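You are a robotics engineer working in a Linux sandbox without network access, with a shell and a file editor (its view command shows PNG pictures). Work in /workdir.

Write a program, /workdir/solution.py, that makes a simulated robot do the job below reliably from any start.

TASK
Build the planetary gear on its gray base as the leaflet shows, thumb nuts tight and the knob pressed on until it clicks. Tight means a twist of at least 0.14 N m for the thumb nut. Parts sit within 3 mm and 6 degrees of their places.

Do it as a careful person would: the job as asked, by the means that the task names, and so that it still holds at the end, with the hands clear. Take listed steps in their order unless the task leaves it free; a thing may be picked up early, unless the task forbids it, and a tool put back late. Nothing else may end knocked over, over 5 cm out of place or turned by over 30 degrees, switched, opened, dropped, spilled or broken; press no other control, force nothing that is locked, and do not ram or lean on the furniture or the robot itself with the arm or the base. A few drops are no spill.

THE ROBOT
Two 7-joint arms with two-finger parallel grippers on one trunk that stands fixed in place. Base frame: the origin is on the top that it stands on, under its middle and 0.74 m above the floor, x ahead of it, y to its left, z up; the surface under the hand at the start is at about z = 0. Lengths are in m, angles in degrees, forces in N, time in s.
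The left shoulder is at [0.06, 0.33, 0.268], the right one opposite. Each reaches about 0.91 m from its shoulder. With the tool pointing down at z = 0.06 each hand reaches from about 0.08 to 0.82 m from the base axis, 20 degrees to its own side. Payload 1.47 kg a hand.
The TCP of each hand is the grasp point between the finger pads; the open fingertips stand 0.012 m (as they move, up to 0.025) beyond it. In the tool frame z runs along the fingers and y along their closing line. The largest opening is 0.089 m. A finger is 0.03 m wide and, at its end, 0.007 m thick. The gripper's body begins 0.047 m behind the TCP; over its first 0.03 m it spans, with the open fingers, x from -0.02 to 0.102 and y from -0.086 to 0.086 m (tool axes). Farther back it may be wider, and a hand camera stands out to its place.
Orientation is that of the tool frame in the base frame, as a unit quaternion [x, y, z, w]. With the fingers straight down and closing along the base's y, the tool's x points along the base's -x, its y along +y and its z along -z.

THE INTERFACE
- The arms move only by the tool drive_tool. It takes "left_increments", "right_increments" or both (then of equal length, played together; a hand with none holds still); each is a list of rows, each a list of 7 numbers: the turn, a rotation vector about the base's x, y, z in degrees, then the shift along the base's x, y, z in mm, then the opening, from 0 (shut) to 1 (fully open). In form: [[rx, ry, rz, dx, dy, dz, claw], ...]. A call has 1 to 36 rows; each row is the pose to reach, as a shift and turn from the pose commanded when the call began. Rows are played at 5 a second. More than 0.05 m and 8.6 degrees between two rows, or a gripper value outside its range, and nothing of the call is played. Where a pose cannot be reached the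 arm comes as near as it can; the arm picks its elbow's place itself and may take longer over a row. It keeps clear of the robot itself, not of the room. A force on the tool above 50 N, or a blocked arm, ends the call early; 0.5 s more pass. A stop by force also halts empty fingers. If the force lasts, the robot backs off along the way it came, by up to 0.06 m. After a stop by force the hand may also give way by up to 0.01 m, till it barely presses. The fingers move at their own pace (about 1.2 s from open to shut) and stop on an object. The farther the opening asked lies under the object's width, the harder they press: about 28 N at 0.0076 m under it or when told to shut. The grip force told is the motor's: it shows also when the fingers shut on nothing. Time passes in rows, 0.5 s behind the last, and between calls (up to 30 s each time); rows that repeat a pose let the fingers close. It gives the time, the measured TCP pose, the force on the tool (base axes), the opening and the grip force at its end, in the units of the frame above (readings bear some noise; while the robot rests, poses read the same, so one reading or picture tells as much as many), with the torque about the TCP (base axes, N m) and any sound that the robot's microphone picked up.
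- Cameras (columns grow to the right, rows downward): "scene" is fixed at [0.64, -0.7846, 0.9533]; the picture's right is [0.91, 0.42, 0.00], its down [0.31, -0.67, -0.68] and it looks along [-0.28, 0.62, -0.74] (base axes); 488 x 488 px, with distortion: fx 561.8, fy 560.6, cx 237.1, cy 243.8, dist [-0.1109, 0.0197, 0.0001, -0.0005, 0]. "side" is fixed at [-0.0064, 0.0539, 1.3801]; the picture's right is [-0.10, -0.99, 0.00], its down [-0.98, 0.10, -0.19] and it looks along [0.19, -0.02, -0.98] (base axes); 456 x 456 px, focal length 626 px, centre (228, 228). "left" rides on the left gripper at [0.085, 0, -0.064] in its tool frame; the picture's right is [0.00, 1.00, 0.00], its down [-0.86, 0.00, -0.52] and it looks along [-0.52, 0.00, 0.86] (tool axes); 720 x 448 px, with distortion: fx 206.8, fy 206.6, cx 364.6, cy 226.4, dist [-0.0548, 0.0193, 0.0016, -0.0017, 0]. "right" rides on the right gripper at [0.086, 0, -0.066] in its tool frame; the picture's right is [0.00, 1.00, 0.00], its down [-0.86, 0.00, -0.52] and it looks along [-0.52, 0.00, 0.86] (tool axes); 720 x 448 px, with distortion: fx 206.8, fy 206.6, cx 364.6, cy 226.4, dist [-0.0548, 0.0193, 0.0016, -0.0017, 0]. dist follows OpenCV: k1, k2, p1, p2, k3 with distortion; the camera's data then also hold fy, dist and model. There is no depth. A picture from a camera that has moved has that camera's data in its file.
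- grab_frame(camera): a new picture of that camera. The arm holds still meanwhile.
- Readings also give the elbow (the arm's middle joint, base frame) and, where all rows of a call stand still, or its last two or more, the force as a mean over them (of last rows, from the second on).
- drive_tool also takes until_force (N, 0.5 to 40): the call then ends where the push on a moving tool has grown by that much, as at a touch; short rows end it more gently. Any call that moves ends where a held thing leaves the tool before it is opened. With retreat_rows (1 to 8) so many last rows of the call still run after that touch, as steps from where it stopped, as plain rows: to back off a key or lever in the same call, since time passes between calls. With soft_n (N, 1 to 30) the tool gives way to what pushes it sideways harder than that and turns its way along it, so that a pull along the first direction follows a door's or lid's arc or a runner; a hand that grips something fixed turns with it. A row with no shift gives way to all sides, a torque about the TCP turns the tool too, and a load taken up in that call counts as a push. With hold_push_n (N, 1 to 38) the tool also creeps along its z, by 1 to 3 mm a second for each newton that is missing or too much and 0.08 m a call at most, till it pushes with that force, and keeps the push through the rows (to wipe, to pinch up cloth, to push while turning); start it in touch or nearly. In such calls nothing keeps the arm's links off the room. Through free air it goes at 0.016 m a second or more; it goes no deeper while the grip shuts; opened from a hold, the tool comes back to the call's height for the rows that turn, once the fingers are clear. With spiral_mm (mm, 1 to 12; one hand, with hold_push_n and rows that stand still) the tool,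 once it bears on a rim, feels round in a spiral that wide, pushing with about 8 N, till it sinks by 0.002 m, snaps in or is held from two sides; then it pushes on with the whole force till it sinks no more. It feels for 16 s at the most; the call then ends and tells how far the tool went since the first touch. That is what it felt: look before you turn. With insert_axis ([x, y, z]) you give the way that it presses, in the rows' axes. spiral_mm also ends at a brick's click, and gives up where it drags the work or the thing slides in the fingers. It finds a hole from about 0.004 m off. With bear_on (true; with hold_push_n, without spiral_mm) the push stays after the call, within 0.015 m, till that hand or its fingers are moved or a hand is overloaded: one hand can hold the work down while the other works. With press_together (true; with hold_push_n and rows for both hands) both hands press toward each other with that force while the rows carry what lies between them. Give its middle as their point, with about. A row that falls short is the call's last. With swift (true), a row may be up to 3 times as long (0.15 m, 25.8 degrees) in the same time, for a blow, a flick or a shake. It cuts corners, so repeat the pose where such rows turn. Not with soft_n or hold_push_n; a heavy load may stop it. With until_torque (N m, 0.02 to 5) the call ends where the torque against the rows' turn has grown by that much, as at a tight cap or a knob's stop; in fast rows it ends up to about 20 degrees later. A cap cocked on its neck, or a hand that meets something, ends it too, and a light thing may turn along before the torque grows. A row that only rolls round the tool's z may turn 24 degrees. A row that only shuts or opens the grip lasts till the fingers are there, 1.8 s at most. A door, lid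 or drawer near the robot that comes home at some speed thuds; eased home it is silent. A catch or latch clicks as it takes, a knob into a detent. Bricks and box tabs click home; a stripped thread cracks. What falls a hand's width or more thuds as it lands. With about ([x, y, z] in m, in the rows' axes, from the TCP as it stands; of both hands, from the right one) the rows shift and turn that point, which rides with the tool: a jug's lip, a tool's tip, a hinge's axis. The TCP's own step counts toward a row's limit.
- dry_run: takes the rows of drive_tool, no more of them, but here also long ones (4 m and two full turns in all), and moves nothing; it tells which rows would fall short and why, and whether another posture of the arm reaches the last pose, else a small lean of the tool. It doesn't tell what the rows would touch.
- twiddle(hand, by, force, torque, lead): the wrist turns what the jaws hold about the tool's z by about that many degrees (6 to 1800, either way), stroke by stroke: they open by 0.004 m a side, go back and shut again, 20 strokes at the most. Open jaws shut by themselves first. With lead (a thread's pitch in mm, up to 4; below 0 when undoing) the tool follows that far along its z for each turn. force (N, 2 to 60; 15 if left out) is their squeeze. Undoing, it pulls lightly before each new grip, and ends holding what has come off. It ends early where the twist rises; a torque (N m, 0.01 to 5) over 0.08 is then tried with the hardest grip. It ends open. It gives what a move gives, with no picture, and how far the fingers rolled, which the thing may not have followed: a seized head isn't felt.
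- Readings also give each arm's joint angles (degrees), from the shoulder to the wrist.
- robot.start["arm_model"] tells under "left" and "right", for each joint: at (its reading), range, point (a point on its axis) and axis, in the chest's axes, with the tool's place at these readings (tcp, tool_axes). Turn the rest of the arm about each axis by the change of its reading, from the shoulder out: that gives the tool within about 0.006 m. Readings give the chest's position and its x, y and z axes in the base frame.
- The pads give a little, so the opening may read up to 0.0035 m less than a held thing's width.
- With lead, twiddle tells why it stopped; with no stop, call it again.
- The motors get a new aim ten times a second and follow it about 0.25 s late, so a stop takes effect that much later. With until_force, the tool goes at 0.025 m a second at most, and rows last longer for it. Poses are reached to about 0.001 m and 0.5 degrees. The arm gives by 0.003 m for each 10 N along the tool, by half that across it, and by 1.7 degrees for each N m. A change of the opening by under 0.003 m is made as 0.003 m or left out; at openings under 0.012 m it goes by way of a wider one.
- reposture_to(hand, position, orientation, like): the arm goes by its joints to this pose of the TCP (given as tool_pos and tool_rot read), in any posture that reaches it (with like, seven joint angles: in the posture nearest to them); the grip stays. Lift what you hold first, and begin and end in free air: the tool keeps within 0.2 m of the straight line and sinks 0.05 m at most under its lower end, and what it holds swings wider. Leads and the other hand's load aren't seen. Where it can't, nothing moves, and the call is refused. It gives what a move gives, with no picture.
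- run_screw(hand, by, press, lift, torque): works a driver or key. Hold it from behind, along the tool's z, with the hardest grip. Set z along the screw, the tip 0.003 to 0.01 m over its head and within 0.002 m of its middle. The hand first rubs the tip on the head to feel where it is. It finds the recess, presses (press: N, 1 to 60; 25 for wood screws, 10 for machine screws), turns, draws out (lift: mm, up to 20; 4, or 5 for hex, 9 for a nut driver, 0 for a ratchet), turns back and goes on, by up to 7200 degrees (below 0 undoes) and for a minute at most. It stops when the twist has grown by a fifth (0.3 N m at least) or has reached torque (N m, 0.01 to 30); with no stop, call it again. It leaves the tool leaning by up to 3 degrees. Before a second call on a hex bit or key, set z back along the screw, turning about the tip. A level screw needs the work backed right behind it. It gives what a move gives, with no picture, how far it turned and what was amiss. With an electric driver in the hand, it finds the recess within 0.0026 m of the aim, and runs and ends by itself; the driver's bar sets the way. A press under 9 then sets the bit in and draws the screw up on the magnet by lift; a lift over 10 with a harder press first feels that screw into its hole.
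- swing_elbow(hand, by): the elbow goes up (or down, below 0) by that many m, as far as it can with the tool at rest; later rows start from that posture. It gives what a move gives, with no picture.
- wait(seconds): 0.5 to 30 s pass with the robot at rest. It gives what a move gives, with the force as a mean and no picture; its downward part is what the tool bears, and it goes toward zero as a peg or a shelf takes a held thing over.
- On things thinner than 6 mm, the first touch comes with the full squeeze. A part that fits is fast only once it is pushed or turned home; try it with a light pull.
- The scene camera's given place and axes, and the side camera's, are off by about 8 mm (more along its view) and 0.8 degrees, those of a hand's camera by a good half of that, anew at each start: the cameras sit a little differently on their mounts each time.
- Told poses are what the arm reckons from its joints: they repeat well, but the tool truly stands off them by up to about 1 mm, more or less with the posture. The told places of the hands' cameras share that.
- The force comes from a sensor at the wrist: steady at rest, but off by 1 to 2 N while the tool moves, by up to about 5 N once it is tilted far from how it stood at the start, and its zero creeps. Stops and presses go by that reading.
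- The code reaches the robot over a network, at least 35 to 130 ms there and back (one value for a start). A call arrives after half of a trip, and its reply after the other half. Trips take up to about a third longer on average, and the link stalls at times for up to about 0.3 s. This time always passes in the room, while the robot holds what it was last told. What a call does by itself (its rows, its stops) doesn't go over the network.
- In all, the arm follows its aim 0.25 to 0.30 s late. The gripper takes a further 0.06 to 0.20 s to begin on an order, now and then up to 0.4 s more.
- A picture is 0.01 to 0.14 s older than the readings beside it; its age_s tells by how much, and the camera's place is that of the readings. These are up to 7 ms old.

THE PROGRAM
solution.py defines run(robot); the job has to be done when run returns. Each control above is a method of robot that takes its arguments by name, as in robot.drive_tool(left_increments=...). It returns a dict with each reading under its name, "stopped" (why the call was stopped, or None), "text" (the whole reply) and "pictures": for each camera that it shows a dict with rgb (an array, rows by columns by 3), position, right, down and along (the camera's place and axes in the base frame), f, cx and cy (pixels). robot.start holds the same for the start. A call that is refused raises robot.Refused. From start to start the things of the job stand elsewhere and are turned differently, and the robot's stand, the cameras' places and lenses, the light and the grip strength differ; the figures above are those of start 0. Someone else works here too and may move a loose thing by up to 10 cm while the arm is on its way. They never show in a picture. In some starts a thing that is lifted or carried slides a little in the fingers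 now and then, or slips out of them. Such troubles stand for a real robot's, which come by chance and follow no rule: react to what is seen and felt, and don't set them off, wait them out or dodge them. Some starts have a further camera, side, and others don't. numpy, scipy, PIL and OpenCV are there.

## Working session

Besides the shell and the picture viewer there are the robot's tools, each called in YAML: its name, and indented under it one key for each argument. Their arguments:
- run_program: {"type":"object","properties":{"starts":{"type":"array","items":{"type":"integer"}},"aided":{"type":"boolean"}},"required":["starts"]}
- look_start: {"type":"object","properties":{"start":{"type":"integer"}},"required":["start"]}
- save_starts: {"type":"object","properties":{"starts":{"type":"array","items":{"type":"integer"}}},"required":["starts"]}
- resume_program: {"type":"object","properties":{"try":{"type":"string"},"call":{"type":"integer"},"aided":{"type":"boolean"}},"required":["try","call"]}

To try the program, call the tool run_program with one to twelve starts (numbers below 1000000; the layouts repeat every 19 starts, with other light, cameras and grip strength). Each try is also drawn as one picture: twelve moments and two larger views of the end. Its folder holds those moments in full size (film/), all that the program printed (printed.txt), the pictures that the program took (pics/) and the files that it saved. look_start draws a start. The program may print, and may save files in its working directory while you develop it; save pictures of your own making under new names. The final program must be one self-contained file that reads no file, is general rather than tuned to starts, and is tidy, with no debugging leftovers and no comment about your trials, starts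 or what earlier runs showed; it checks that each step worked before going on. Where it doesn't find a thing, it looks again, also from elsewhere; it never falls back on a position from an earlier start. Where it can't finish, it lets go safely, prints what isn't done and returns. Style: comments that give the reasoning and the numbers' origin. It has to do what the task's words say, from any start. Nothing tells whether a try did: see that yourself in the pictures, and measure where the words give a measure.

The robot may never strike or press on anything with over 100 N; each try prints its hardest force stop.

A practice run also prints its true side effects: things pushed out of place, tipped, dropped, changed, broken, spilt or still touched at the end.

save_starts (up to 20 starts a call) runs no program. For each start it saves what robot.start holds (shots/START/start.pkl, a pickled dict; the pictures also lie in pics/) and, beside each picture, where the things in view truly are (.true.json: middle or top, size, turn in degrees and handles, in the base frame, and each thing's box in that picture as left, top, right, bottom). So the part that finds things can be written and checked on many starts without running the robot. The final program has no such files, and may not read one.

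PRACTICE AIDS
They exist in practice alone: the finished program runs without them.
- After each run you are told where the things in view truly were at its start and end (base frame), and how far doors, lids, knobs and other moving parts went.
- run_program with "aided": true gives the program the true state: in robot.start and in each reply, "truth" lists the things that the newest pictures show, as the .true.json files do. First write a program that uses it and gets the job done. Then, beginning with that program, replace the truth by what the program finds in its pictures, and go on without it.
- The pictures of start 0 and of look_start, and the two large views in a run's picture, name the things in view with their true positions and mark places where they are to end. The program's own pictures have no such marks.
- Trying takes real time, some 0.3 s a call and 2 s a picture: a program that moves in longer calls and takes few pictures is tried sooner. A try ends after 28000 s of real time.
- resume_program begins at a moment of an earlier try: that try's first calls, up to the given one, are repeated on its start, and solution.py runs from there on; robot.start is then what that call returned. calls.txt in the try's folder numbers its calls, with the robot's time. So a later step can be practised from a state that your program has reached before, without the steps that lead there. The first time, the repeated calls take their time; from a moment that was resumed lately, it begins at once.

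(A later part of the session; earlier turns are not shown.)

```bash
cd /workdir && cat mk.sh ev.sh sg.sh py.sh; cat tmp/devrun.py; echo ------; cat tmp/drops.py; echo -----; cat tmp/p.py; ls runs | tail -20
```

```text
# usage: mk.sh extra.py  -> solution.py = program + dev tail + extra
cd /workdir; cat src/*.py devtail.py "$@" > solution.py; python3 -m py_compile solution.py
# usage: ev.sh RUNDIR -> events, runs of searches cut short
grep -E '^#(D|S|#)|NOT|^Trace|Error|False$' /workdir/runs/$1/log.txt | sed -E 's/^## The //; s/ views/v/; s/ yaw [-0-9]+ tilt/ t/; s/ pic [0-9]+ at \[[^]]*\]//' | cut -c1-100 | awk '/^#S/{n++; if(n>2) next} !/^#S/{n=0} {print}' | head -${2:-30}
# usage: sg.sh RUNDIR PATTERN NTH N -> compact lines from the NTH match on
awk -v p="$2" -v k="$3" '$0~p{n++} n>=k{print}' /workdir/runs/$1/log.txt | grep -v 'pic#' | grep -vE 'repo .* 1(39|40|49|50)\.[0-9]\]|dry every' | sed -E "s/ T\[[^]]*\]//; s/STOP the force.*as was as/STOP/; s/.until_force.: /uf/; s/\[\('head.*//; s/hold_push_n.*spiral_mm/spiral/; s/, .insert_axis.*-1\]\}//" | cut -c1-125 | head -$4
cd /workdir; OMP_NUM_THREADS=1 PYTHONPATH=$PYTHONPATH:/workdir python3 "$@"
import builtins, traceback, pickle, time
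def print(*a): log('##', *a); _P.append(' '.join(map(str, a))[:90])
_P = []
_TN = {'bearing':'ball bearing','pin':'planet pin','bushing':'flanged bushing','planet gear':'planet gear','spacer':'tall spacer','sun gear':'sun gear','ring gear':'ring gear','carrier':'carrier plate','thumb nut':'thumb nut','knob':'hand knob'}
def _true(robot, thing):
    T = [t for t in (robot.truth or []) if t['name'] == _TN[thing.shape.name]]
    if not T: return ''
    t = min(T, key=lambda t: np.linalg.norm(t['centre'] - thing.middle))
    return 'TRUE %s yaw %.0f tilt %.0f' % (_f(np.array(t['centre']) - thing.middle), wrap(t['yaw'] - thing.yaw, thing.shape.period) if thing.shape.lobes else 0, t['tilt'])
def _wrap(name, after):
    f = getattr(Builder, name)
    def g(self, *a):
        pre = a[0].load if name == 'inspect' else None; t0 = time.process_time()
        r = f(self, *a); self.dt = time.process_time() - t0; after(self, r, pre, *a); return r
    setattr(Builder, name, g)
_wrap('inspect', lambda s, r, pre, arm: log('#H', pre.shape.name[:4], 'pic', s.robot.pics, *['%s m%.2f' % (_f(t.pos - pre.pos), t.merit) for t in s.seen], 'took', _f(arm.load.pos - pre.pos), _true(s.robot, pre)))
_wrap('check', lambda s, r, pre, seat, view: log('#C', seat.shape.name[:4], 'pic', s.robot.pics, *['%s m%.2f' % (_f(t.pos - seat.pos), t.merit) for t in s.seen], 'ok' if r else 'NOT', 'yaw %.0f' % wrap(s.seen[1].yaw - seat.yaw, seat.shape.period), _true(s.robot, seat)))
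def _srch(s, r, pre, shape, xy, arm, views, *g):
    log('#S', shape.name[:4], 'pic', s.robot.pics, 'at', _f(xy, 1000, 0), '%d views %.0fs' % (len(views), s.dt), r and '%s tilt %.0f m%.2f %s' % (_f(r.middle), math.degrees(math.acos(np.clip(r.axis[2], -1, 1))), r.merit, _true(s.robot, r)))
    pickle.dump(dict(shape=shape.name, xy=xy, n=len(views), pic=s.robot.pics, mount=arm.mount, side=arm.side, truth=s.robot.truth, base=(arm.base.pos, arm.base.yaw), gap=arm.gap,
        things=[(t.shape.name, t.pos, t.rot.as_quat()) for t in s.things], seated=[(t.shape.name, t.pos, t.rot.as_quat()) for t in s.seated]), open('search%03d.pkl' % s.robot.pics, 'wb'))
_wrap('search', _srch)
_wrap('base_stands', lambda s, r, pre, arm, view: log('#B %.1f m%.2f' % (s.based[0] * 1000, s.based[1]), r))
_wrap('follow_base', lambda s, r, pre: log('#B now', _f(s.left.base.pos), '%.2f' % s.left.base.yaw))
def _prep(s, r, pre):
    log('#B start', _f(s.left.base.pos), '%.2f' % s.left.base.yaw)
    pickle.dump({a.side: (a.mount, a.base.pos, a.base.yaw) for a in s.arms}, open('cal.pkl', 'wb'))
_wrap('prepare', _prep)
_take = Builder.take
def _tk(self, thing):
    log('#F', thing.shape.name, ' '.join('%s%s%.0f' % (t.shape.name[:3], _f(t.pos[:2], 1000, 0), t.merit * 100) for t in [thing] + [t for t in self.things if t is not thing and (t.shape is thing.shape or not self.seated)]))
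    return _take(self, thing)
Builder.take = _tk
_run = run
def run(robot):
    robot = Proxy(robot)
    try: _run(robot)
    except Exception: log(traceback.format_exc()); _P.append(traceback.format_exc()[-150:])
    builtins.print('\n'.join(_P[-6:]))
------
# ---- harness: induced drops ----
_bring = Builder.bring
_S = {'rng': None, 'done': set()}
def _br(self, arm, pos, rots):
    if _S['rng'] is None: _S['rng'] = np.random.default_rng(int(abs(self.left.mount[0]) * 1e8))
    rng = _S['rng']; step = len(self.seated)
    to_seat = np.linalg.norm(pos[:2] - self.base) < 0.06
    if not to_seat or step in _S['done']: return _bring(self, arm, pos, rots)
    _S['done'].add(step)
    if rng.random() > DROP_P.get(arm.held.shape, DROP_P[None]): return _bring(self, arm, pos, rots)
    mode = rng.choice(['table', 'table', 'near', 'over', 'low']); shape = arm.held.shape
    start = arm.aim.copy(); v = np.zeros(3)
    if mode == 'table': v = unit(at(pos - start, 0.0)) * 0.04
    else:
        rot = _bring(self, arm, pos, rots)
        if rot is None: return rot
        if mode == 'low': self.lower(arm, at(pos, HANDLING[shape].entry + 20 * MM), rot)
        if mode == 'near':
            d = unit(at(start - pos, 0.0)); arm.drive(arm.aim + d * 0.08); v = -d * 0.02
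    log('#D', shape.name, mode, _f(arm.pos))
    g = (arm.gap + 0.012) / FULL_GAP
    rows = [[0, 0, 0, *map(float, v * k * 1000), 0.0 if k < 1 else g] for k in range(1, 4)] + [[0, 0, 0, *map(float, v * 3000), 0.0]] * 4
    r = self.robot.drive_tool(**{arm.side + '_increments': rows}); arm.aim = arm.aim + 3 * v
    arm.finish(r, True); arm.drive(gap=0.0)
    log('#D not lost?', arm.gap)
    return _bring(self, arm, pos, rots)
Builder.bring = _br
-----
DROP_P = {None: 0.08, SUN: 0.5, CARRIER: 0.8, RING: 0.8, KNOB: 0.6, NUT: 0.25, SPACER: 0.15}
036_start62
036_start63
036_start64
036_start66
036_start70
036_start71
036_start78
036_start79
037_start82
037_start83
037_start85
037_start86
037_start87
037_start97
038_start82
038_start85
038_start88
038_start89
038_start90
038_start91
```

```bash
cd /workdir && sh ev.sh 038_start85 40; grep -n '#C ring\|#H ring\|#S ring' runs/038_start85/log.txt | cut -c1-200; cat devtail.py | head -80
```

```text
bushing: it is no longer where it was seen.
#S bush 4v 2s [119.4 78.3 10.0] tilt 0 m0.68 TRUE [-0.4 -0.3 -0.0] t 0
#D sun gear low [315.7 380.3 100.6]
sun gear: it slipped out of the fingers.
#S sun  4v 5s [315.6 380.7 42.8] tilt 0 m0.48 TRUE [-0.6 -0.7 1.2] t 0
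#D ring gear near [263.5 379.1 160.3]
ring gear: it slipped out of the fingers.
#S ring 4v 6s [264.9 424.7 31.3] tilt 20 m0.56 TRUE [-0.9 -1.7 -0.3] t 20
#C ring pic 135 [0.1 0.1 0.2] m0.18 [-0.1 0.1 10.0] m0.29 NOT yaw 0 TRUE [-0.8 -0.0 7.0] t 6
ring gear: it doesn't seem to sit in its place.
#S ring 4v 5s [316.4 382.8 33.8] tilt 6 m0.61 TRUE [-1.4 -1.8 0.2] t 6
ring gear: the fingers didn't get down beside it.
#S ring 4v 5s [316.5 382.6 34.0] tilt 6 m0.59 TRUE [-1.5 -1.6 0.0] t 6
ring gear: the fingers didn't get down beside it.
#S ring 4v 5s [316.5 382.7 33.8] tilt 6 m0.61 TRUE [-1.5 -1.7 0.2] t 6
ring gear: the fingers didn't get down beside it.
#S ring 4v 5s [316.4 382.6 33.7] tilt 6 m0.61 TRUE [-1.4 -1.6 0.3] t 6
ring gear: the fingers didn't get down beside it.
## Stopped: the ring gear could not be built in. Not done: ring gear, spacer, spacer, spacer, carrie
594:#S ring pic 130 at [307 337] 4 views 6s [264.9 424.7 31.3] tilt 20 m0.56 TRUE [-0.9 -1.7 -0.3] yaw -0 tilt 20
623:#H ring pic 134 [0.2 0.4 -1.7] m0.16 [0.5 0.6 -7.8] m0.48 took [0.5 0.6 -7.8] TRUE [-0.2 0.7 -6.5] yaw 0 tilt 4
630:#C ring pic 135 [0.1 0.1 0.2] m0.18 [-0.1 0.1 10.0] m0.29 NOT yaw 0 TRUE [-0.8 -0.0 7.0] yaw -0 tilt 6
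642:#S ring pic 139 at [316 381] 4 views 5s [316.4 382.8 33.8] tilt 6 m0.61 TRUE [-1.4 -1.8 0.2] yaw -0 tilt 6
661:#S ring pic 144 at [316 383] 4 views 5s [316.5 382.6 34.0] tilt 6 m0.59 TRUE [-1.5 -1.6 0.0] yaw 1 tilt 6
680:#S ring pic 149 at [316 383] 4 views 5s [316.5 382.7 33.8] tilt 6 m0.61 TRUE [-1.5 -1.7 0.2] yaw 0 tilt 6
699:#S ring pic 154 at [317 383] 4 views 5s [316.4 382.6 33.7] tilt 6 m0.61 TRUE [-1.4 -1.6 0.3] yaw 0 tilt 6

# ======== development only ========
_LOG = open('log.txt', 'w')
def log(*a): _LOG.write(' '.join(map(str, a)) + '\n'); _LOG.flush()
def _f(v, s=1000, n=1): return '[' + ' '.join('%.*f' % (n, x * s) for x in v) + ']'
class Proxy:
    def __init__(s, r): s.r = r; s.start = r.start; s.Refused = r.Refused; s.n = 0; s.last = r.start; s.pics = 0; s.truth = None
    def __getattr__(s, name):
        def call(**kw):
            try: r = getattr(s.r, name)(**kw)
            except s.Refused as e:
                log('   REFUSED', name, str(e)[:90], kw.get('hand'), _f(kw.get('position', []))); raise
            if name == 'dry_run':
                log('   dry', r['text'][:200].replace('\n', ' ')); return r
            s.n += 1
            if name == 'grab_frame':
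                s.pics += 1; s.truth = r.get('truth'); log('%4d pic#%d %s' % (s.n, s.pics, kw['camera'])); return r
            s.last = r
            d = kw.get('hand') or ('left' if 'left_increments' in kw else 'right' if 'right_increments' in kw else 'left')
            ex = [(k, v) for k, v in r.items() if not (k.startswith(('left', 'right', 'chest', 'hardest', 'stops so', 'stopped')) or k in ('t', 'text', 'pictures', 'truth'))]
            o = {k: v for k, v in kw.items() if k not in ('hand', 'left_increments', 'right_increments', 'position', 'orientation', 'like')}
            R = Rotation.from_quat(r[d + '_tool_rot'])
            log('%4d %s %s %.0f' % (s.n, name[:4], d[0], r['t']), _f(r[d + '_tool_pos']), 'y%.1f' % wrap(bearing_of(R.apply([0, 1, 0])) - 90), 'F' + _f(r[d + '_ft_force'], 1), 'T' + _f(r[d + '_ft_torque'], 1, 2), 'g%.1f' % (r[d + '_finger_gap'] * 1000), o or '', ('STOP ' + r['stopped'].split('): ')[-1][:50]) if r['stopped'] else '', ex or '')
            return r
        return call
```

```bash
cd /workdir && sed -n 594,660p runs/038_start85/log.txt | cut -c1-200; ls runs/038_start85; ls runs/038_start85/pics | sed -n '125,145p'
```

```text
#S ring pic 130 at [307 337] 4 views 6s [264.9 424.7 31.3] tilt 20 m0.56 TRUE [-0.9 -1.7 -0.3] yaw -0 tilt 20
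#F ring gear rin[267 422]56
 479 repo l 779 [292.5 478.4 140.1] y146.1 F[-0.2 -0.7 0.4] T[0.13 -0.02 0.04] g0.0   
   dry every row is in reach
 480 driv l 782 [292.2 478.6 106.1] y146.1 F[-0.2 -0.6 0.4] T[0.12 -0.01 0.04] g30.8 {'until_force': 5}  
 481 pic#131 left
 482 driv l 789 [292.4 478.5 45.3] y146.0 F[-0.3 -0.7 0.2] T[0.12 -0.03 0.06] g30.8 {'until_force': 4}  
 483 driv l 790 [291.5 477.1 45.0] y145.7 F[-1.8 -2.8 0.3] T[0.16 -0.05 -0.02] g15.9   
 484 driv l 792 [292.8 478.2 65.6] y145.9 F[-0.3 -0.7 -2.0] T[0.26 -0.07 0.03] g16.5 {'until_force': 9}  
 485 driv l 794 [292.3 478.3 160.2] y145.9 F[0.1 -0.7 -2.0] T[0.27 -0.03 0.02] g16.5   
 486 repo l 797 [249.5 69.9 160.3] y119.7 F[0.2 -0.1 -2.0] T[0.10 -0.08 0.00] g16.5   
 487 driv l 798 [249.9 70.9 62.4] y120.3 F[0.3 -0.4 -2.1] T[0.14 -0.06 0.01] g16.5   
 488 driv l 801 [249.8 70.7 43.5] y120.3 F[-0.3 -0.4 -1.0] T[0.09 0.03 -0.03] g15.9 {'until_force': 2} STOP the force on the tool changed by as much as was as 
 489 driv l 802 [250.6 70.2 43.7] y120.3 F[0.2 -0.5 0.2] T[0.09 0.03 0.01] g22.7   
 490 driv l 804 [250.0 70.7 89.0] y120.3 F[0.5 -0.1 0.5] T[0.02 0.07 0.00] g22.7   
#F ring gear rin[200 41]0
 491 driv l 805 [249.9 70.7 140.1] y120.3 F[0.3 -0.4 0.3] T[0.06 0.04 0.00] g22.7   
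 492 repo l 806 [239.0 84.4 140.2] y137.8 F[-0.1 -0.3 0.1] T[0.06 0.00 0.01] g22.7   
   dry every row is in reach
 493 pic#132 left
 494 driv l 812 [241.0 85.1 58.3] y137.7 F[0.1 -0.5 0.3] T[0.09 0.02 0.01] g30.8 {'until_force': 5}  
 495 pic#133 left
 496 driv l 814 [240.0 85.6 31.9] y137.2 F[0.4 -0.4 0.1] T[0.06 0.05 0.01] g30.8 {'until_force': 4}  
 497 driv l 815 [239.9 85.7 31.9] y137.2 F[0.1 -0.6 0.6] T[0.17 0.10 0.04] g15.9   
 498 driv l 817 [240.1 86.1 52.1] y137.2 F[0.3 -0.5 -2.3] T[0.19 -0.05 0.00] g15.9 {'until_force': 9}  
 499 driv l 819 [240.1 86.2 160.4] y137.2 F[0.3 -0.3 -2.1] T[0.15 -0.06 0.00] g15.9   
 500 repo l 821 [318.9 439.1 160.4] y176.0 F[0.5 -0.1 -2.1] T[0.18 0.05 0.01] g16.5   
 501 driv l 823 [318.3 437.7 95.5] y175.9 F[0.2 -0.4 -2.2] T[0.21 0.04 0.01] g16.5   
 502 pic#134 left
#H ring pic 134 [0.2 0.4 -1.7] m0.16 [0.5 0.6 -7.8] m0.48 took [0.5 0.6 -7.8] TRUE [-0.2 0.7 -6.5] yaw 0 tilt 4
#B 0.4 m0.48 True
 503 driv l 826 [318.7 440.3 74.1] y176.8 F[0.0 -0.5 -2.2] T[0.22 0.00 0.00] g16.5 {'until_force': 4}  
 504 driv l 827 [317.5 440.1 64.4] y176.4 F[0.6 -0.5 -0.5] T[0.01 0.07 0.05] g16.5 {'until_force': 8}  
 505 driv l 829 [317.5 439.9 64.4] y176.4 F[0.1 -0.4 0.3] T[0.07 0.01 0.00] g24.0   
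 506 driv l 830 [317.4 440.0 108.9] y176.4 F[0.1 -0.3 0.2] T[0.06 0.02 0.00] g24.0   
 507 pic#135 left
#C ring pic 135 [0.1 0.1 0.2] m0.18 [-0.1 0.1 10.0] m0.29 NOT yaw 0 TRUE [-0.8 -0.0 7.0] yaw -0 tilt 6
## The ring gear: it doesn't seem to sit in its place.
 508 driv l 833 [317.5 439.9 108.6] y176.4 F[0.2 -0.3 0.2] T[0.05 0.03 0.00] g30.8   
 509 driv l 834 [317.6 440.0 154.4] y176.4 F[0.2 -0.3 0.1] T[0.06 0.03 0.00] g30.8   
 510 repo l 837 [316.1 381.3 140.2] y56.3 F[0.2 -0.5 0.2] T[0.09 0.02 0.01] g30.8   
 511 pic#136 left
 512 repo l 840 [316.0 380.9 139.9] y146.2 F[0.1 -0.3 0.4] T[0.04 0.01 0.00] g30.8   
 513 pic#137 left
 514 repo l 842 [316.1 381.1 140.5] y-123.6 F[0.1 -0.6 0.4] T[0.10 0.02 0.01] g30.8   
 515 pic#138 left
 516 repo l 845 [316.3 381.2 140.4] y-33.8 F[0.0 -0.3 0.3] T[0.05 0.00 0.01] g30.8   
 517 pic#139 left
#S ring pic 139 at [316 381] 4 views 5s [316.4 382.8 33.8] tilt 6 m0.61 TRUE [-1.4 -1.8 0.2] yaw -0 tilt 6
#F ring gear rin[316 382]61
 518 repo l 856 [266.7 359.4 140.4] y116.6 F[0.1 -0.4 0.3] T[0.07 0.02 0.00] g30.8   
   dry every row is in reach
 519 driv l 859 [266.6 359.2 90.0] y116.7 F[-0.1 -0.1 0.3] T[0.03 -0.01 0.01] g22.7 {'until_force': 5}  
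 520 pic#140 left
 521 driv l 863 [265.3 357.9 66.0] y116.7 F[-1.9 -1.9 -0.2] T[0.01 0.04 0.03] g22.4 {'until_force': 4} STOP the force on the tool changed by as much as was as 
## The ring gear: the fingers didn't get down beside it.
 522 driv l 864 [264.5 358.6 65.5] y116.7 F[-3.1 -4.0 -0.5] T[-0.01 0.07 0.03] g28.9   
 523 driv l 866 [266.7 359.3 111.4] y116.7 F[0.0 -0.5 0.2] T[0.08 0.01 -0.01] g29.2   
 524 driv l 866 [266.8 359.3 140.4] y116.7 F[0.1 -0.3 0.0] T[0.05 0.03 -0.01] g29.2   
 525 repo l 868 [316.8 383.0 140.1] y56.6 F[-0.1 -0.4 0.2] T[0.07 0.00 0.01] g29.2   
 526 pic#141 left
 527 repo l 871 [316.9 382.9 140.0] y146.8 F[-0.1 -0.4 0.3] T[0.07 -0.01 0.00] g29.2   
 528 pic#142 left
 529 repo l 874 [316.9 383.1 139.8] y-123.2 F[0.0 -0.3 0.3] T[0.05 0.00 0.00] g29.2   
 530 pic#143 left
 531 repo l 876 [317.0 383.0 140.0] y-33.4 F[0.0 -0.3 0.2] T[0.06 0.00 0.00] g29.2   
 532 pic#144 left
cal.pkl
calls.txt
film
film.png
log.txt
pics
printed.txt
search087.pkl
search124.pkl
search130.pkl
search139.pkl
search144.pkl
search149.pkl
search154.pkl
solution.py
235_left.json
235_left.png
246_left.json
246_left.png
250_left.json
250_left.png
253_left.json
253_left.png
260_left.json
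260_left.png
264_left.json
264_left.png
268_left.json
268_left.png
272_left.json
272_left.png
274_left.json
274_left.png
282_left.json
282_left.png
285_left.json
```

```bash
cd /workdir && grep -h '^#H ring' runs/03[2-8]*/log.txt | cut -c1-150 | head -70
```

```text
#H ring pic 95 [0.1 -2.6 0.4] m0.69 [-0.9 -1.0 -0.9] m0.35 took [0.1 -2.6 0.4] TRUE [2.2 -1.8 -0.4] yaw -0 tilt 0
#H ring pic 77 [-1.5 2.5 -0.1] m0.44 [-0.6 0.6 0.2] m0.26 took [-1.5 2.5 -0.1] TRUE [-1.5 1.6 -0.8] yaw -0 tilt 0
#H ring pic 93 [0.4 1.7 -0.6] m0.62 [-0.0 0.5 -0.2] m0.34 took [0.4 1.7 -0.6] TRUE [0.1 -0.1 -1.0] yaw 1 tilt 1
#H ring pic 113 [-0.2 0.1 0.0] m0.63 [-0.2 0.1 0.0] m0.63 took [-0.2 0.1 0.0] TRUE [-1.1 0.3 -0.5] yaw -0 tilt 0
#H ring pic 96 [0.4 -2.5 0.2] m0.66 [-0.2 -1.4 -0.7] m0.36 took [0.4 -2.5 0.2] TRUE [0.6 -0.4 0.2] yaw -1 tilt 0
#H ring pic 87 [0.9 -1.6 -0.0] m0.64 [0.7 -1.2 -0.3] m0.55 took [0.9 -1.6 -0.0] TRUE [0.8 -0.6 -0.7] yaw 0 tilt 0
#H ring pic 78 [1.6 -1.1 -0.5] m0.61 [1.5 -0.7 -0.8] m0.52 took [1.6 -1.1 -0.5] TRUE [-0.5 0.4 -0.7] yaw -0 tilt 0
#H ring pic 98 [0.1 -1.1 -0.9] m0.63 [0.1 -1.1 -0.9] m0.63 took [0.1 -1.1 -0.9] TRUE [-0.7 -0.2 -0.9] yaw 0 tilt 0
#H ring pic 152 [0.2 -1.4 -0.2] m0.41 [0.1 -1.3 -0.1] m0.39 took [0.2 -1.4 -0.2] TRUE [0.9 -1.7 -0.5] yaw -0 tilt 0
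#H ring pic 153 [-0.6 -1.1 1.0] m0.59 [0.1 -0.2 0.9] m0.41 took [-0.6 -1.1 1.0] TRUE [0.2 -0.5 0.3] yaw -1 tilt 2
#H ring pic 101 [-0.6 1.5 0.6] m0.34 [-0.2 0.5 1.8] m0.28 took [-0.6 1.5 0.6] TRUE [-0.9 1.0 0.4] yaw -0 tilt 0
#H ring pic 94 [-0.7 -2.4 0.1] m0.39 [-0.3 -0.8 -0.9] m0.43 took [-0.7 -2.4 0.1] TRUE [0.5 -0.8 -1.0] yaw 1 tilt 0
#H ring pic 126 [-1.4 -0.1 0.3] m0.65 [-1.3 -0.0 0.1] m0.62 took [-1.4 -0.1 0.3] TRUE [0.9 0.4 -0.3] yaw -1 tilt 0
#H ring pic 91 [-1.1 -0.9 -0.1] m0.68 [-1.1 -0.9 -0.1] m0.68 took [-1.1 -0.9 -0.1] TRUE [-0.4 0.2 -0.7] yaw -1 tilt 0
#H ring pic 94 [-0.1 -1.5 -0.2] m0.67 [-0.5 -1.3 -0.5] m0.56 took [-0.1 -1.5 -0.2] TRUE [0.1 0.2 -0.5] yaw 0 tilt 0
#H ring pic 108 [-0.3 -1.3 -0.1] m0.66 [-0.3 -1.3 -0.1] m0.66 took [-0.3 -1.3 -0.1] TRUE [1.0 -0.2 -0.8] yaw -0 tilt 0
#H ring pic 97 [-0.6 -1.7 -0.3] m0.62 [-0.6 -1.6 -0.3] m0.62 took [-0.6 -1.7 -0.3] TRUE [0.9 -1.0 -0.6] yaw 0 tilt 0
#H ring pic 149 [0.6 -0.1 0.0] m0.62 [0.6 -0.1 0.0] m0.62 took [0.6 -0.1 0.0] TRUE [-0.0 0.5 0.1] yaw -0 tilt 0
#H ring pic 104 [0.1 -0.6 0.4] m0.66 [0.1 -0.6 0.4] m0.66 took [0.1 -0.6 0.4] TRUE [0.2 -0.5 -0.0] yaw -0 tilt 0
#H ring pic 95 [-1.3 -0.9 0.4] m0.69 [-1.2 -0.9 0.5] m0.70 took [-1.3 -0.9 0.4] TRUE [-0.9 0.9 0.1] yaw 0 tilt 0
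#H ring pic 112 [-0.7 -1.7 -0.4] m0.65 [-1.0 -1.2 -0.8] m0.51 took [-0.7 -1.7 -0.4] TRUE [0.9 -1.7 -0.7] yaw 0 tilt 0
#H ring pic 108 [-0.0 -0.6 0.1] m0.63 [0.0 -0.6 0.1] m0.63 took [-0.0 -0.6 0.1] TRUE [-0.6 -0.6 -0.3] yaw -0 tilt 0
#H ring pic 139 [-0.8 1.8 0.1] m0.37 [-0.3 0.7 1.6] m0.26 took [-0.8 1.8 0.1] TRUE [-1.3 1.5 0.0] yaw 0 tilt 0
#H ring pic 134 [0.2 0.4 -1.7] m0.16 [0.5 0.6 -7.8] m0.48 took [0.5 0.6 -7.8] TRUE [-0.2 0.7 -6.5] yaw 0 tilt 4
#H ring pic 122 [0.6 -0.4 0.3] m0.64 [0.6 -0.4 0.3] m0.64 took [0.6 -0.4 0.3] TRUE [1.4 -1.6 0.1] yaw -1 tilt 0
#H ring pic 190 [-0.3 -0.1 0.9] m0.64 [-0.2 -0.1 0.9] m0.63 took [-0.3 -0.1 0.9] TRUE [-0.2 0.3 0.7] yaw 0 tilt 0
#H ring pic 169 [0.5 0.2 0.3] m0.67 [0.5 0.2 0.3] m0.67 took [0.5 0.2 0.3] TRUE [-0.8 0.7 -0.2] yaw 0 tilt 0
```

```bash
cd /workdir && grep -h '^#C ring' runs/03[2-8]*/log.txt | cut -c1-150 | head -50; grep -h '^#C carr' runs/03[2-8]*/log.txt | cut -c1-150 | head -50
```

```text
#C ring pic 96 [0.1 0.1 0.4] m0.65 [0.1 0.1 0.4] m0.65 ok yaw 0 TRUE [2.1 1.7 0.0] yaw 0 tilt 0
#C ring pic 78 [-0.6 0.1 0.1] m0.62 [-0.6 0.1 0.1] m0.62 ok yaw -1 TRUE [-0.1 -1.3 -0.0] yaw -1 tilt 0
#C ring pic 94 [0.3 0.2 0.3] m0.56 [0.3 0.2 0.3] m0.56 ok yaw 0 TRUE [0.6 -1.8 -0.0] yaw -0 tilt 0
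#C ring pic 114 [-0.0 -0.3 -0.3] m0.59 [-0.0 -0.3 -0.3] m0.59 ok yaw -0 TRUE [-0.8 -0.2 0.0] yaw -0 tilt 0
#C ring pic 97 [0.4 -0.5 -0.3] m0.57 [0.4 -0.5 -0.3] m0.57 ok yaw 0 TRUE [1.1 0.8 -0.0] yaw -0 tilt 0
#C ring pic 88 [-0.3 0.1 -0.1] m0.62 [-0.3 0.1 -0.1] m0.62 ok yaw -1 TRUE [-0.7 -0.2 -0.0] yaw -1 tilt 0
#C ring pic 79 [-0.4 0.1 0.3] m0.59 [-0.4 0.1 0.3] m0.59 ok yaw -0 TRUE [-2.7 1.4 0.0] yaw -0 tilt 0
#C ring pic 99 [-0.2 -0.1 -0.5] m0.64 [-0.2 -0.1 -0.5] m0.64 ok yaw -0 TRUE [-1.1 1.2 -0.0] yaw 0 tilt 0
#C ring pic 154 [0.0 0.1 0.2] m0.58 [0.1 0.1 0.2] m0.58 ok yaw -0 TRUE [1.4 0.3 -0.0] yaw -0 tilt 0
#C ring pic 102 [-0.3 0.3 0.3] m0.61 [-0.3 0.3 0.3] m0.61 ok yaw 1 TRUE [0.3 -0.3 -0.0] yaw -0 tilt 0
#C ring pic 95 [-0.4 0.1 0.1] m0.61 [-0.4 0.1 0.1] m0.61 ok yaw 0 TRUE [1.1 1.1 -0.0] yaw 0 tilt 0
#C ring pic 127 [-0.3 0.2 0.3] m0.58 [-0.3 0.2 0.3] m0.58 ok yaw 1 TRUE [1.7 -0.1 -0.0] yaw 0 tilt 0
#C ring pic 92 [0.3 -0.6 -0.6] m0.43 [0.3 -0.6 -0.6] m0.43 ok yaw 0 TRUE [2.1 -0.3 0.0] yaw -0 tilt 0
#C ring pic 95 [-0.4 0.0 0.4] m0.48 [-0.4 0.0 0.4] m0.48 ok yaw 0 TRUE [-1.2 0.6 0.0] yaw 0 tilt 0
#C ring pic 109 [-0.3 0.1 0.3] m0.56 [-0.3 0.1 0.3] m0.56 ok yaw 0 TRUE [0.8 0.4 0.0] yaw -1 tilt 0
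#C ring pic 98 [-0.5 0.1 -0.1] m0.63 [-0.5 0.1 -0.1] m0.63 ok yaw 0 TRUE [0.7 0.6 -0.0] yaw 0 tilt 0
#C ring pic 150 [0.1 -0.2 0.2] m0.58 [0.1 -0.2 0.3] m0.59 ok yaw -0 TRUE [-1.6 0.5 -0.0] yaw -0 tilt 0
#C ring pic 105 [-0.3 0.2 0.2] m0.63 [-0.3 0.2 0.2] m0.63 ok yaw -0 TRUE [-0.3 0.8 -0.0] yaw -1 tilt 0
#C ring pic 96 [0.3 -0.4 -0.4] m0.59 [0.3 -0.4 -0.4] m0.59 ok yaw 0 TRUE [1.4 1.5 -0.0] yaw 0 tilt 0
#C ring pic 113 [-0.0 0.3 0.0] m0.63 [-0.0 0.3 0.0] m0.63 ok yaw 0 TRUE [2.3 0.8 -0.0] yaw -0 tilt 0
#C ring pic 109 [-0.2 -0.0 -0.0] m0.61 [-0.2 -0.0 -0.0] m0.61 ok yaw -0 TRUE [-0.5 -0.4 0.0] yaw -1 tilt 0
#C ring pic 140 [-0.2 -0.2 0.2] m0.58 [-0.2 -0.2 0.2] m0.58 ok yaw -1 TRUE [0.4 -1.5 -0.0] yaw -1 tilt 0
#C ring pic 135 [0.1 0.1 0.2] m0.18 [-0.1 0.1 10.0] m0.29 NOT yaw 0 TRUE [-0.8 -0.0 7.0] yaw -0 tilt 6
#C ring pic 123 [-0.2 0.3 -0.6] m0.53 [-0.2 0.3 -0.6] m0.53 ok yaw -0 TRUE [-0.7 -0.5 -0.0] yaw -0 tilt 0
#C ring pic 191 [0.1 0.1 0.2] m0.61 [0.1 0.1 0.2] m0.61 ok yaw 0 TRUE [1.2 0.4 -0.0] yaw 1 tilt 0
#C ring pic 170 [0.2 0.4 -0.6] m0.55 [0.2 0.4 -0.6] m0.55 ok yaw 0 TRUE [0.2 1.2 -0.0] yaw -0 tilt 0
#C carr pic 136 [-0.1 -0.1 1.7] m0.54 [-0.1 -0.1 1.8] m0.54 ok yaw -0 TRUE [3.1 -2.3 0.5] yaw 30 tilt 0
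#C carr pic 100 [-0.2 -0.0 2.2] m0.53 [-0.2 -0.0 2.2] m0.53 ok yaw 1 TRUE [1.9 2.7 0.5] yaw 30 tilt 0
#C carr pic 126 [0.1 -0.0 1.4] m0.47 [0.1 -0.0 1.5] m0.47 ok yaw -1 TRUE [1.6 -3.8 0.5] yaw 30 tilt 0
#C carr pic 140 [0.0 0.0 2.0] m0.53 [0.0 0.0 2.0] m0.53 ok yaw -1 TRUE [0.2 2.8 0.5] yaw 30 tilt 0
#C carr pic 138 [0.1 -0.1 0.5] m0.43 [0.1 -0.1 1.1] m0.44 ok yaw -0 TRUE [-2.9 1.8 0.5] yaw 29 tilt 0
#C carr pic 104 [0.0 -0.0 1.3] m0.47 [0.1 -0.1 1.7] m0.48 ok yaw -0 TRUE [-4.7 0.8 0.5] yaw 30 tilt 0
#C carr pic 102 [0.0 0.0 1.9] m0.51 [0.0 0.0 2.1] m0.52 ok yaw 0 TRUE [0.3 -2.6 0.5] yaw 30 tilt 0
#C carr pic 157 [0.0 -0.0 1.8] m0.56 [0.0 -0.0 1.8] m0.56 ok yaw -1 TRUE [-3.1 1.3 0.5] yaw 30 tilt 0
#C carr pic 184 [-0.0 -0.1 1.7] m0.43 [-0.0 -0.1 1.9] m0.44 ok yaw -0 TRUE [1.4 -1.7 0.5] yaw 30 tilt 0
#C carr pic 125 [0.0 0.0 1.6] m0.55 [0.0 0.0 1.6] m0.55 ok yaw -0 TRUE [1.3 2.7 0.5] yaw 29 tilt 0
#C carr pic 123 [0.0 -0.1 1.8] m0.45 [0.0 -0.1 1.8] m0.45 ok yaw 1 TRUE [2.1 4.1 0.5] yaw 30 tilt 0
#C carr pic 146 [-0.0 -0.1 1.4] m0.44 [-0.0 -0.1 1.6] m0.45 ok yaw 0 TRUE [3.7 1.9 0.5] yaw 30 tilt 0
#C carr pic 113 [0.0 -0.1 0.9] m0.44 [0.0 -0.1 1.0] m0.45 ok yaw -0 TRUE [2.2 2.6 0.5] yaw 30 tilt 0
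#C carr pic 119 [0.1 -0.0 1.1] m0.48 [0.1 -0.0 1.1] m0.48 ok yaw 1 TRUE [-3.2 0.6 0.5] yaw 30 tilt 0
#C carr pic 158 [-0.0 -0.1 2.3] m0.48 [-0.0 -0.1 2.3] m0.48 ok yaw -0 TRUE [2.8 3.4 0.5] yaw 30 tilt 0
#C carr pic 126 [-0.0 0.0 1.0] m0.51 [-0.0 0.0 1.1] m0.52 ok yaw -0 TRUE [1.7 -1.4 0.5] yaw 30 tilt 0
#C carr pic 167 [-0.0 -0.1 1.2] m0.50 [-0.0 -0.1 1.2] m0.50 ok yaw 0 TRUE [0.4 3.5 0.5] yaw 29 tilt 0
#C carr pic 131 [-0.0 -0.1 1.2] m0.49 [-0.0 -0.1 1.5] m0.50 ok yaw -0 TRUE [1.5 3.9 0.5] yaw 30 tilt 0
#C carr pic 143 [0.1 0.0 1.1] m0.53 [0.1 0.0 1.1] m0.53 ok yaw 0 TRUE [2.4 -2.5 0.5] yaw 30 tilt 0
#C carr pic 175 [-0.0 -0.1 2.5] m0.53 [0.0 -0.1 2.6] m0.53 ok yaw 1 TRUE [1.4 2.5 0.5] yaw 29 tilt 0
#C carr pic 148 [-0.0 -0.1 2.0] m0.58 [-0.0 -0.1 2.0] m0.58 ok yaw 1 TRUE [-3.8 1.5 0.5] yaw 30 tilt 0
#C carr pic 168 [0.1 0.0 0.6] m0.48 [0.1 0.1 0.8] m0.48 ok yaw -1 TRUE [2.1 3.9 0.5] yaw 30 tilt 0
#C carr pic 152 [0.1 0.0 1.1] m0.40 [0.1 0.0 1.4] m0.41 ok yaw 0 TRUE [0.7 -2.8 0.5] yaw 30 tilt 0
#C carr pic 213 [0.0 -0.0 0.8] m0.45 [-0.0 -0.0 0.9] m0.45 ok yaw 0 TRUE [2.7 3.1 0.5] yaw 30 tilt 0
#C carr pic 199 [0.1 -0.1 1.9] m0.55 [0.1 -0.1 2.1] m0.55 ok yaw 1 TRUE [1.3 3.2 0.5] yaw 30 tilt 0
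```

```bash
cd /workdir && ls tmp/*.py | tr '\n' ' '; grep -l 'cal.pkl' tmp/*.py; sed -n 500,520p runs/038_start85/calls.txt | cut -c1-150
```

```text
tmp/collect.py tmp/devrun.py tmp/drops.py tmp/lay.py tmp/lay2.py tmp/leans.py tmp/lifts.py tmp/nut1.py tmp/p.py tmp/t1.py tmp/t10.py tmp/t11.py tmp/t12.py tmp/t13.py tmp/t14.py tmp/t2.py tmp/t20.py tmp/t21.py tmp/t22.py tmp/t23.py tmp/t24.py tmp/t25.py tmp/t26.py tmp/t27.py tmp/t3.py tmp/t30.py tmp/t31.py tmp/t32.py tmp/t33.py tmp/t34.py tmp/t35.py tmp/t36.py tmp/t37.py tmp/t38.py tmp/t39.py tmp/t4.py tmp/t40.py tmp/t41.py tmp/t42.py tmp/t5.py tmp/t6.py tmp/t7.py tmp/t8.py tmp/t9.py tmp/x1.py tmp/devrun.py
500 790.3 s drive_tool
501 792.3 s drive_tool
502 793.9 s drive_tool
503 796.6 s reposture_to
504 798.4 s drive_tool
505 801.3 s drive_tool
506 802.5 s drive_tool
507 804.1 s drive_tool
508 805.1 s drive_tool
509 806.3 s reposture_to
510 806.3 s dry_run
511 806.4 s grab_frame
512 811.5 s drive_tool
513 811.6 s grab_frame
514 813.6 s drive_tool
515 815.2 s drive_tool
516 817.2 s drive_tool
517 819.0 s drive_tool
518 821.3 s reposture_to
519 822.9 s drive_tool
520 823.0 s grab_frame
```

```bash
cd /workdir && sed -n 520,545p runs/038_start85/calls.txt | cut -c1-150; cat sub.py; cat tmp/t23.py | head -40
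```

```text
520 823.0 s grab_frame
521 825.6 s drive_tool
522 827.4 s drive_tool
523 828.8 s drive_tool
524 830.4 s drive_tool
525 830.4 s grab_frame
526 832.6 s drive_tool
527 834.2 s drive_tool
528 837.2 s reposture_to
529 837.2 s grab_frame
530 839.8 s reposture_to
531 839.8 s grab_frame
532 842.4 s reposture_to
533 842.5 s grab_frame
534 845.0 s reposture_to
535 845.1 s grab_frame
536 856.2 s reposture_to
537 856.2 s dry_run
538 859.2 s drive_tool
539 859.3 s grab_frame
540 863.0 s drive_tool
541 864.2 s drive_tool
542 865.8 s drive_tool
543 866.5 s drive_tool
544 868.5 s reposture_to
545 868.5 s grab_frame
def sub(p,*pairs):
    s=open(p).read()
    for a,b in pairs:
        assert s.count(a)==1,(p,a[:60],s.count(a)); s=s.replace(a,b)
    open(p,'w').write(s)
import os,sys; os.chdir('/workdir'); sys.path.insert(0,'.')
from dev import *
from multiprocessing import Pool
def job(f):
    c,arm,sh,xy,V,T=load_search(f); t0=time.process_time()
    shape,sxy=LEAFLET[len(c.seated)]
    seat=c.seat(arm,shape,sxy); near=np.linalg.norm(xy-seat.pos[:2])<0.14
    c.things=[t for t in c.things if not (t.shape is sh and not t.stands and t.pos[2]<0.0055 or t.shape is PIN and abs(t.axis[2])<0.9)]
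    r=c.search(sh,xy,arm,V,c.on_the_way(seat) if near else ())
    known=c.things+c.built(arm)
    T=[t for t in T if not any(k.shape is sh and np.linalg.norm(k.middle-t['centre'])<0.008 for k in known)]
    o='%s %s %-4s %2.0fs '%(f[5:8]+f[14:16],f[-7:-4],sh.name[:4],time.process_time()-t0)
    near=[t for t in T if np.hypot(*(np.array(t['centre'][:2])-xy))<0.15]
    if r:
        t=min(T,key=lambda t:np.linalg.norm(t['centre']-r.middle),default=None)
        e=np.linalg.norm(t['centre']-r.middle)*1000 if t else -1
        o+='m%.2f z%.0f t%.0f e%.0f'%(r.merit,r.middle[2]*1000,math.degrees(math.acos(np.clip(r.axis[2],-1,1))),e)
    o+=' |'+' '.join('z%.0f t%.0f'%(t['centre'][2]*1000,t['tilt']) for t in near)
    return o
cv2.setNumThreads(1)
fs=sorted(glob.glob('runs/0[3-9]*_*/search*.pkl'))
if len(sys.argv)>1: fs=[f for f in fs if re.search(sys.argv[1],f)]
with Pool(2) as p: L=p.map(job,fs,1)
for i in range(0,len(L),2): print('%-58s%s'%(L[i],L[i+1] if i+1<len(L) else ''))
```

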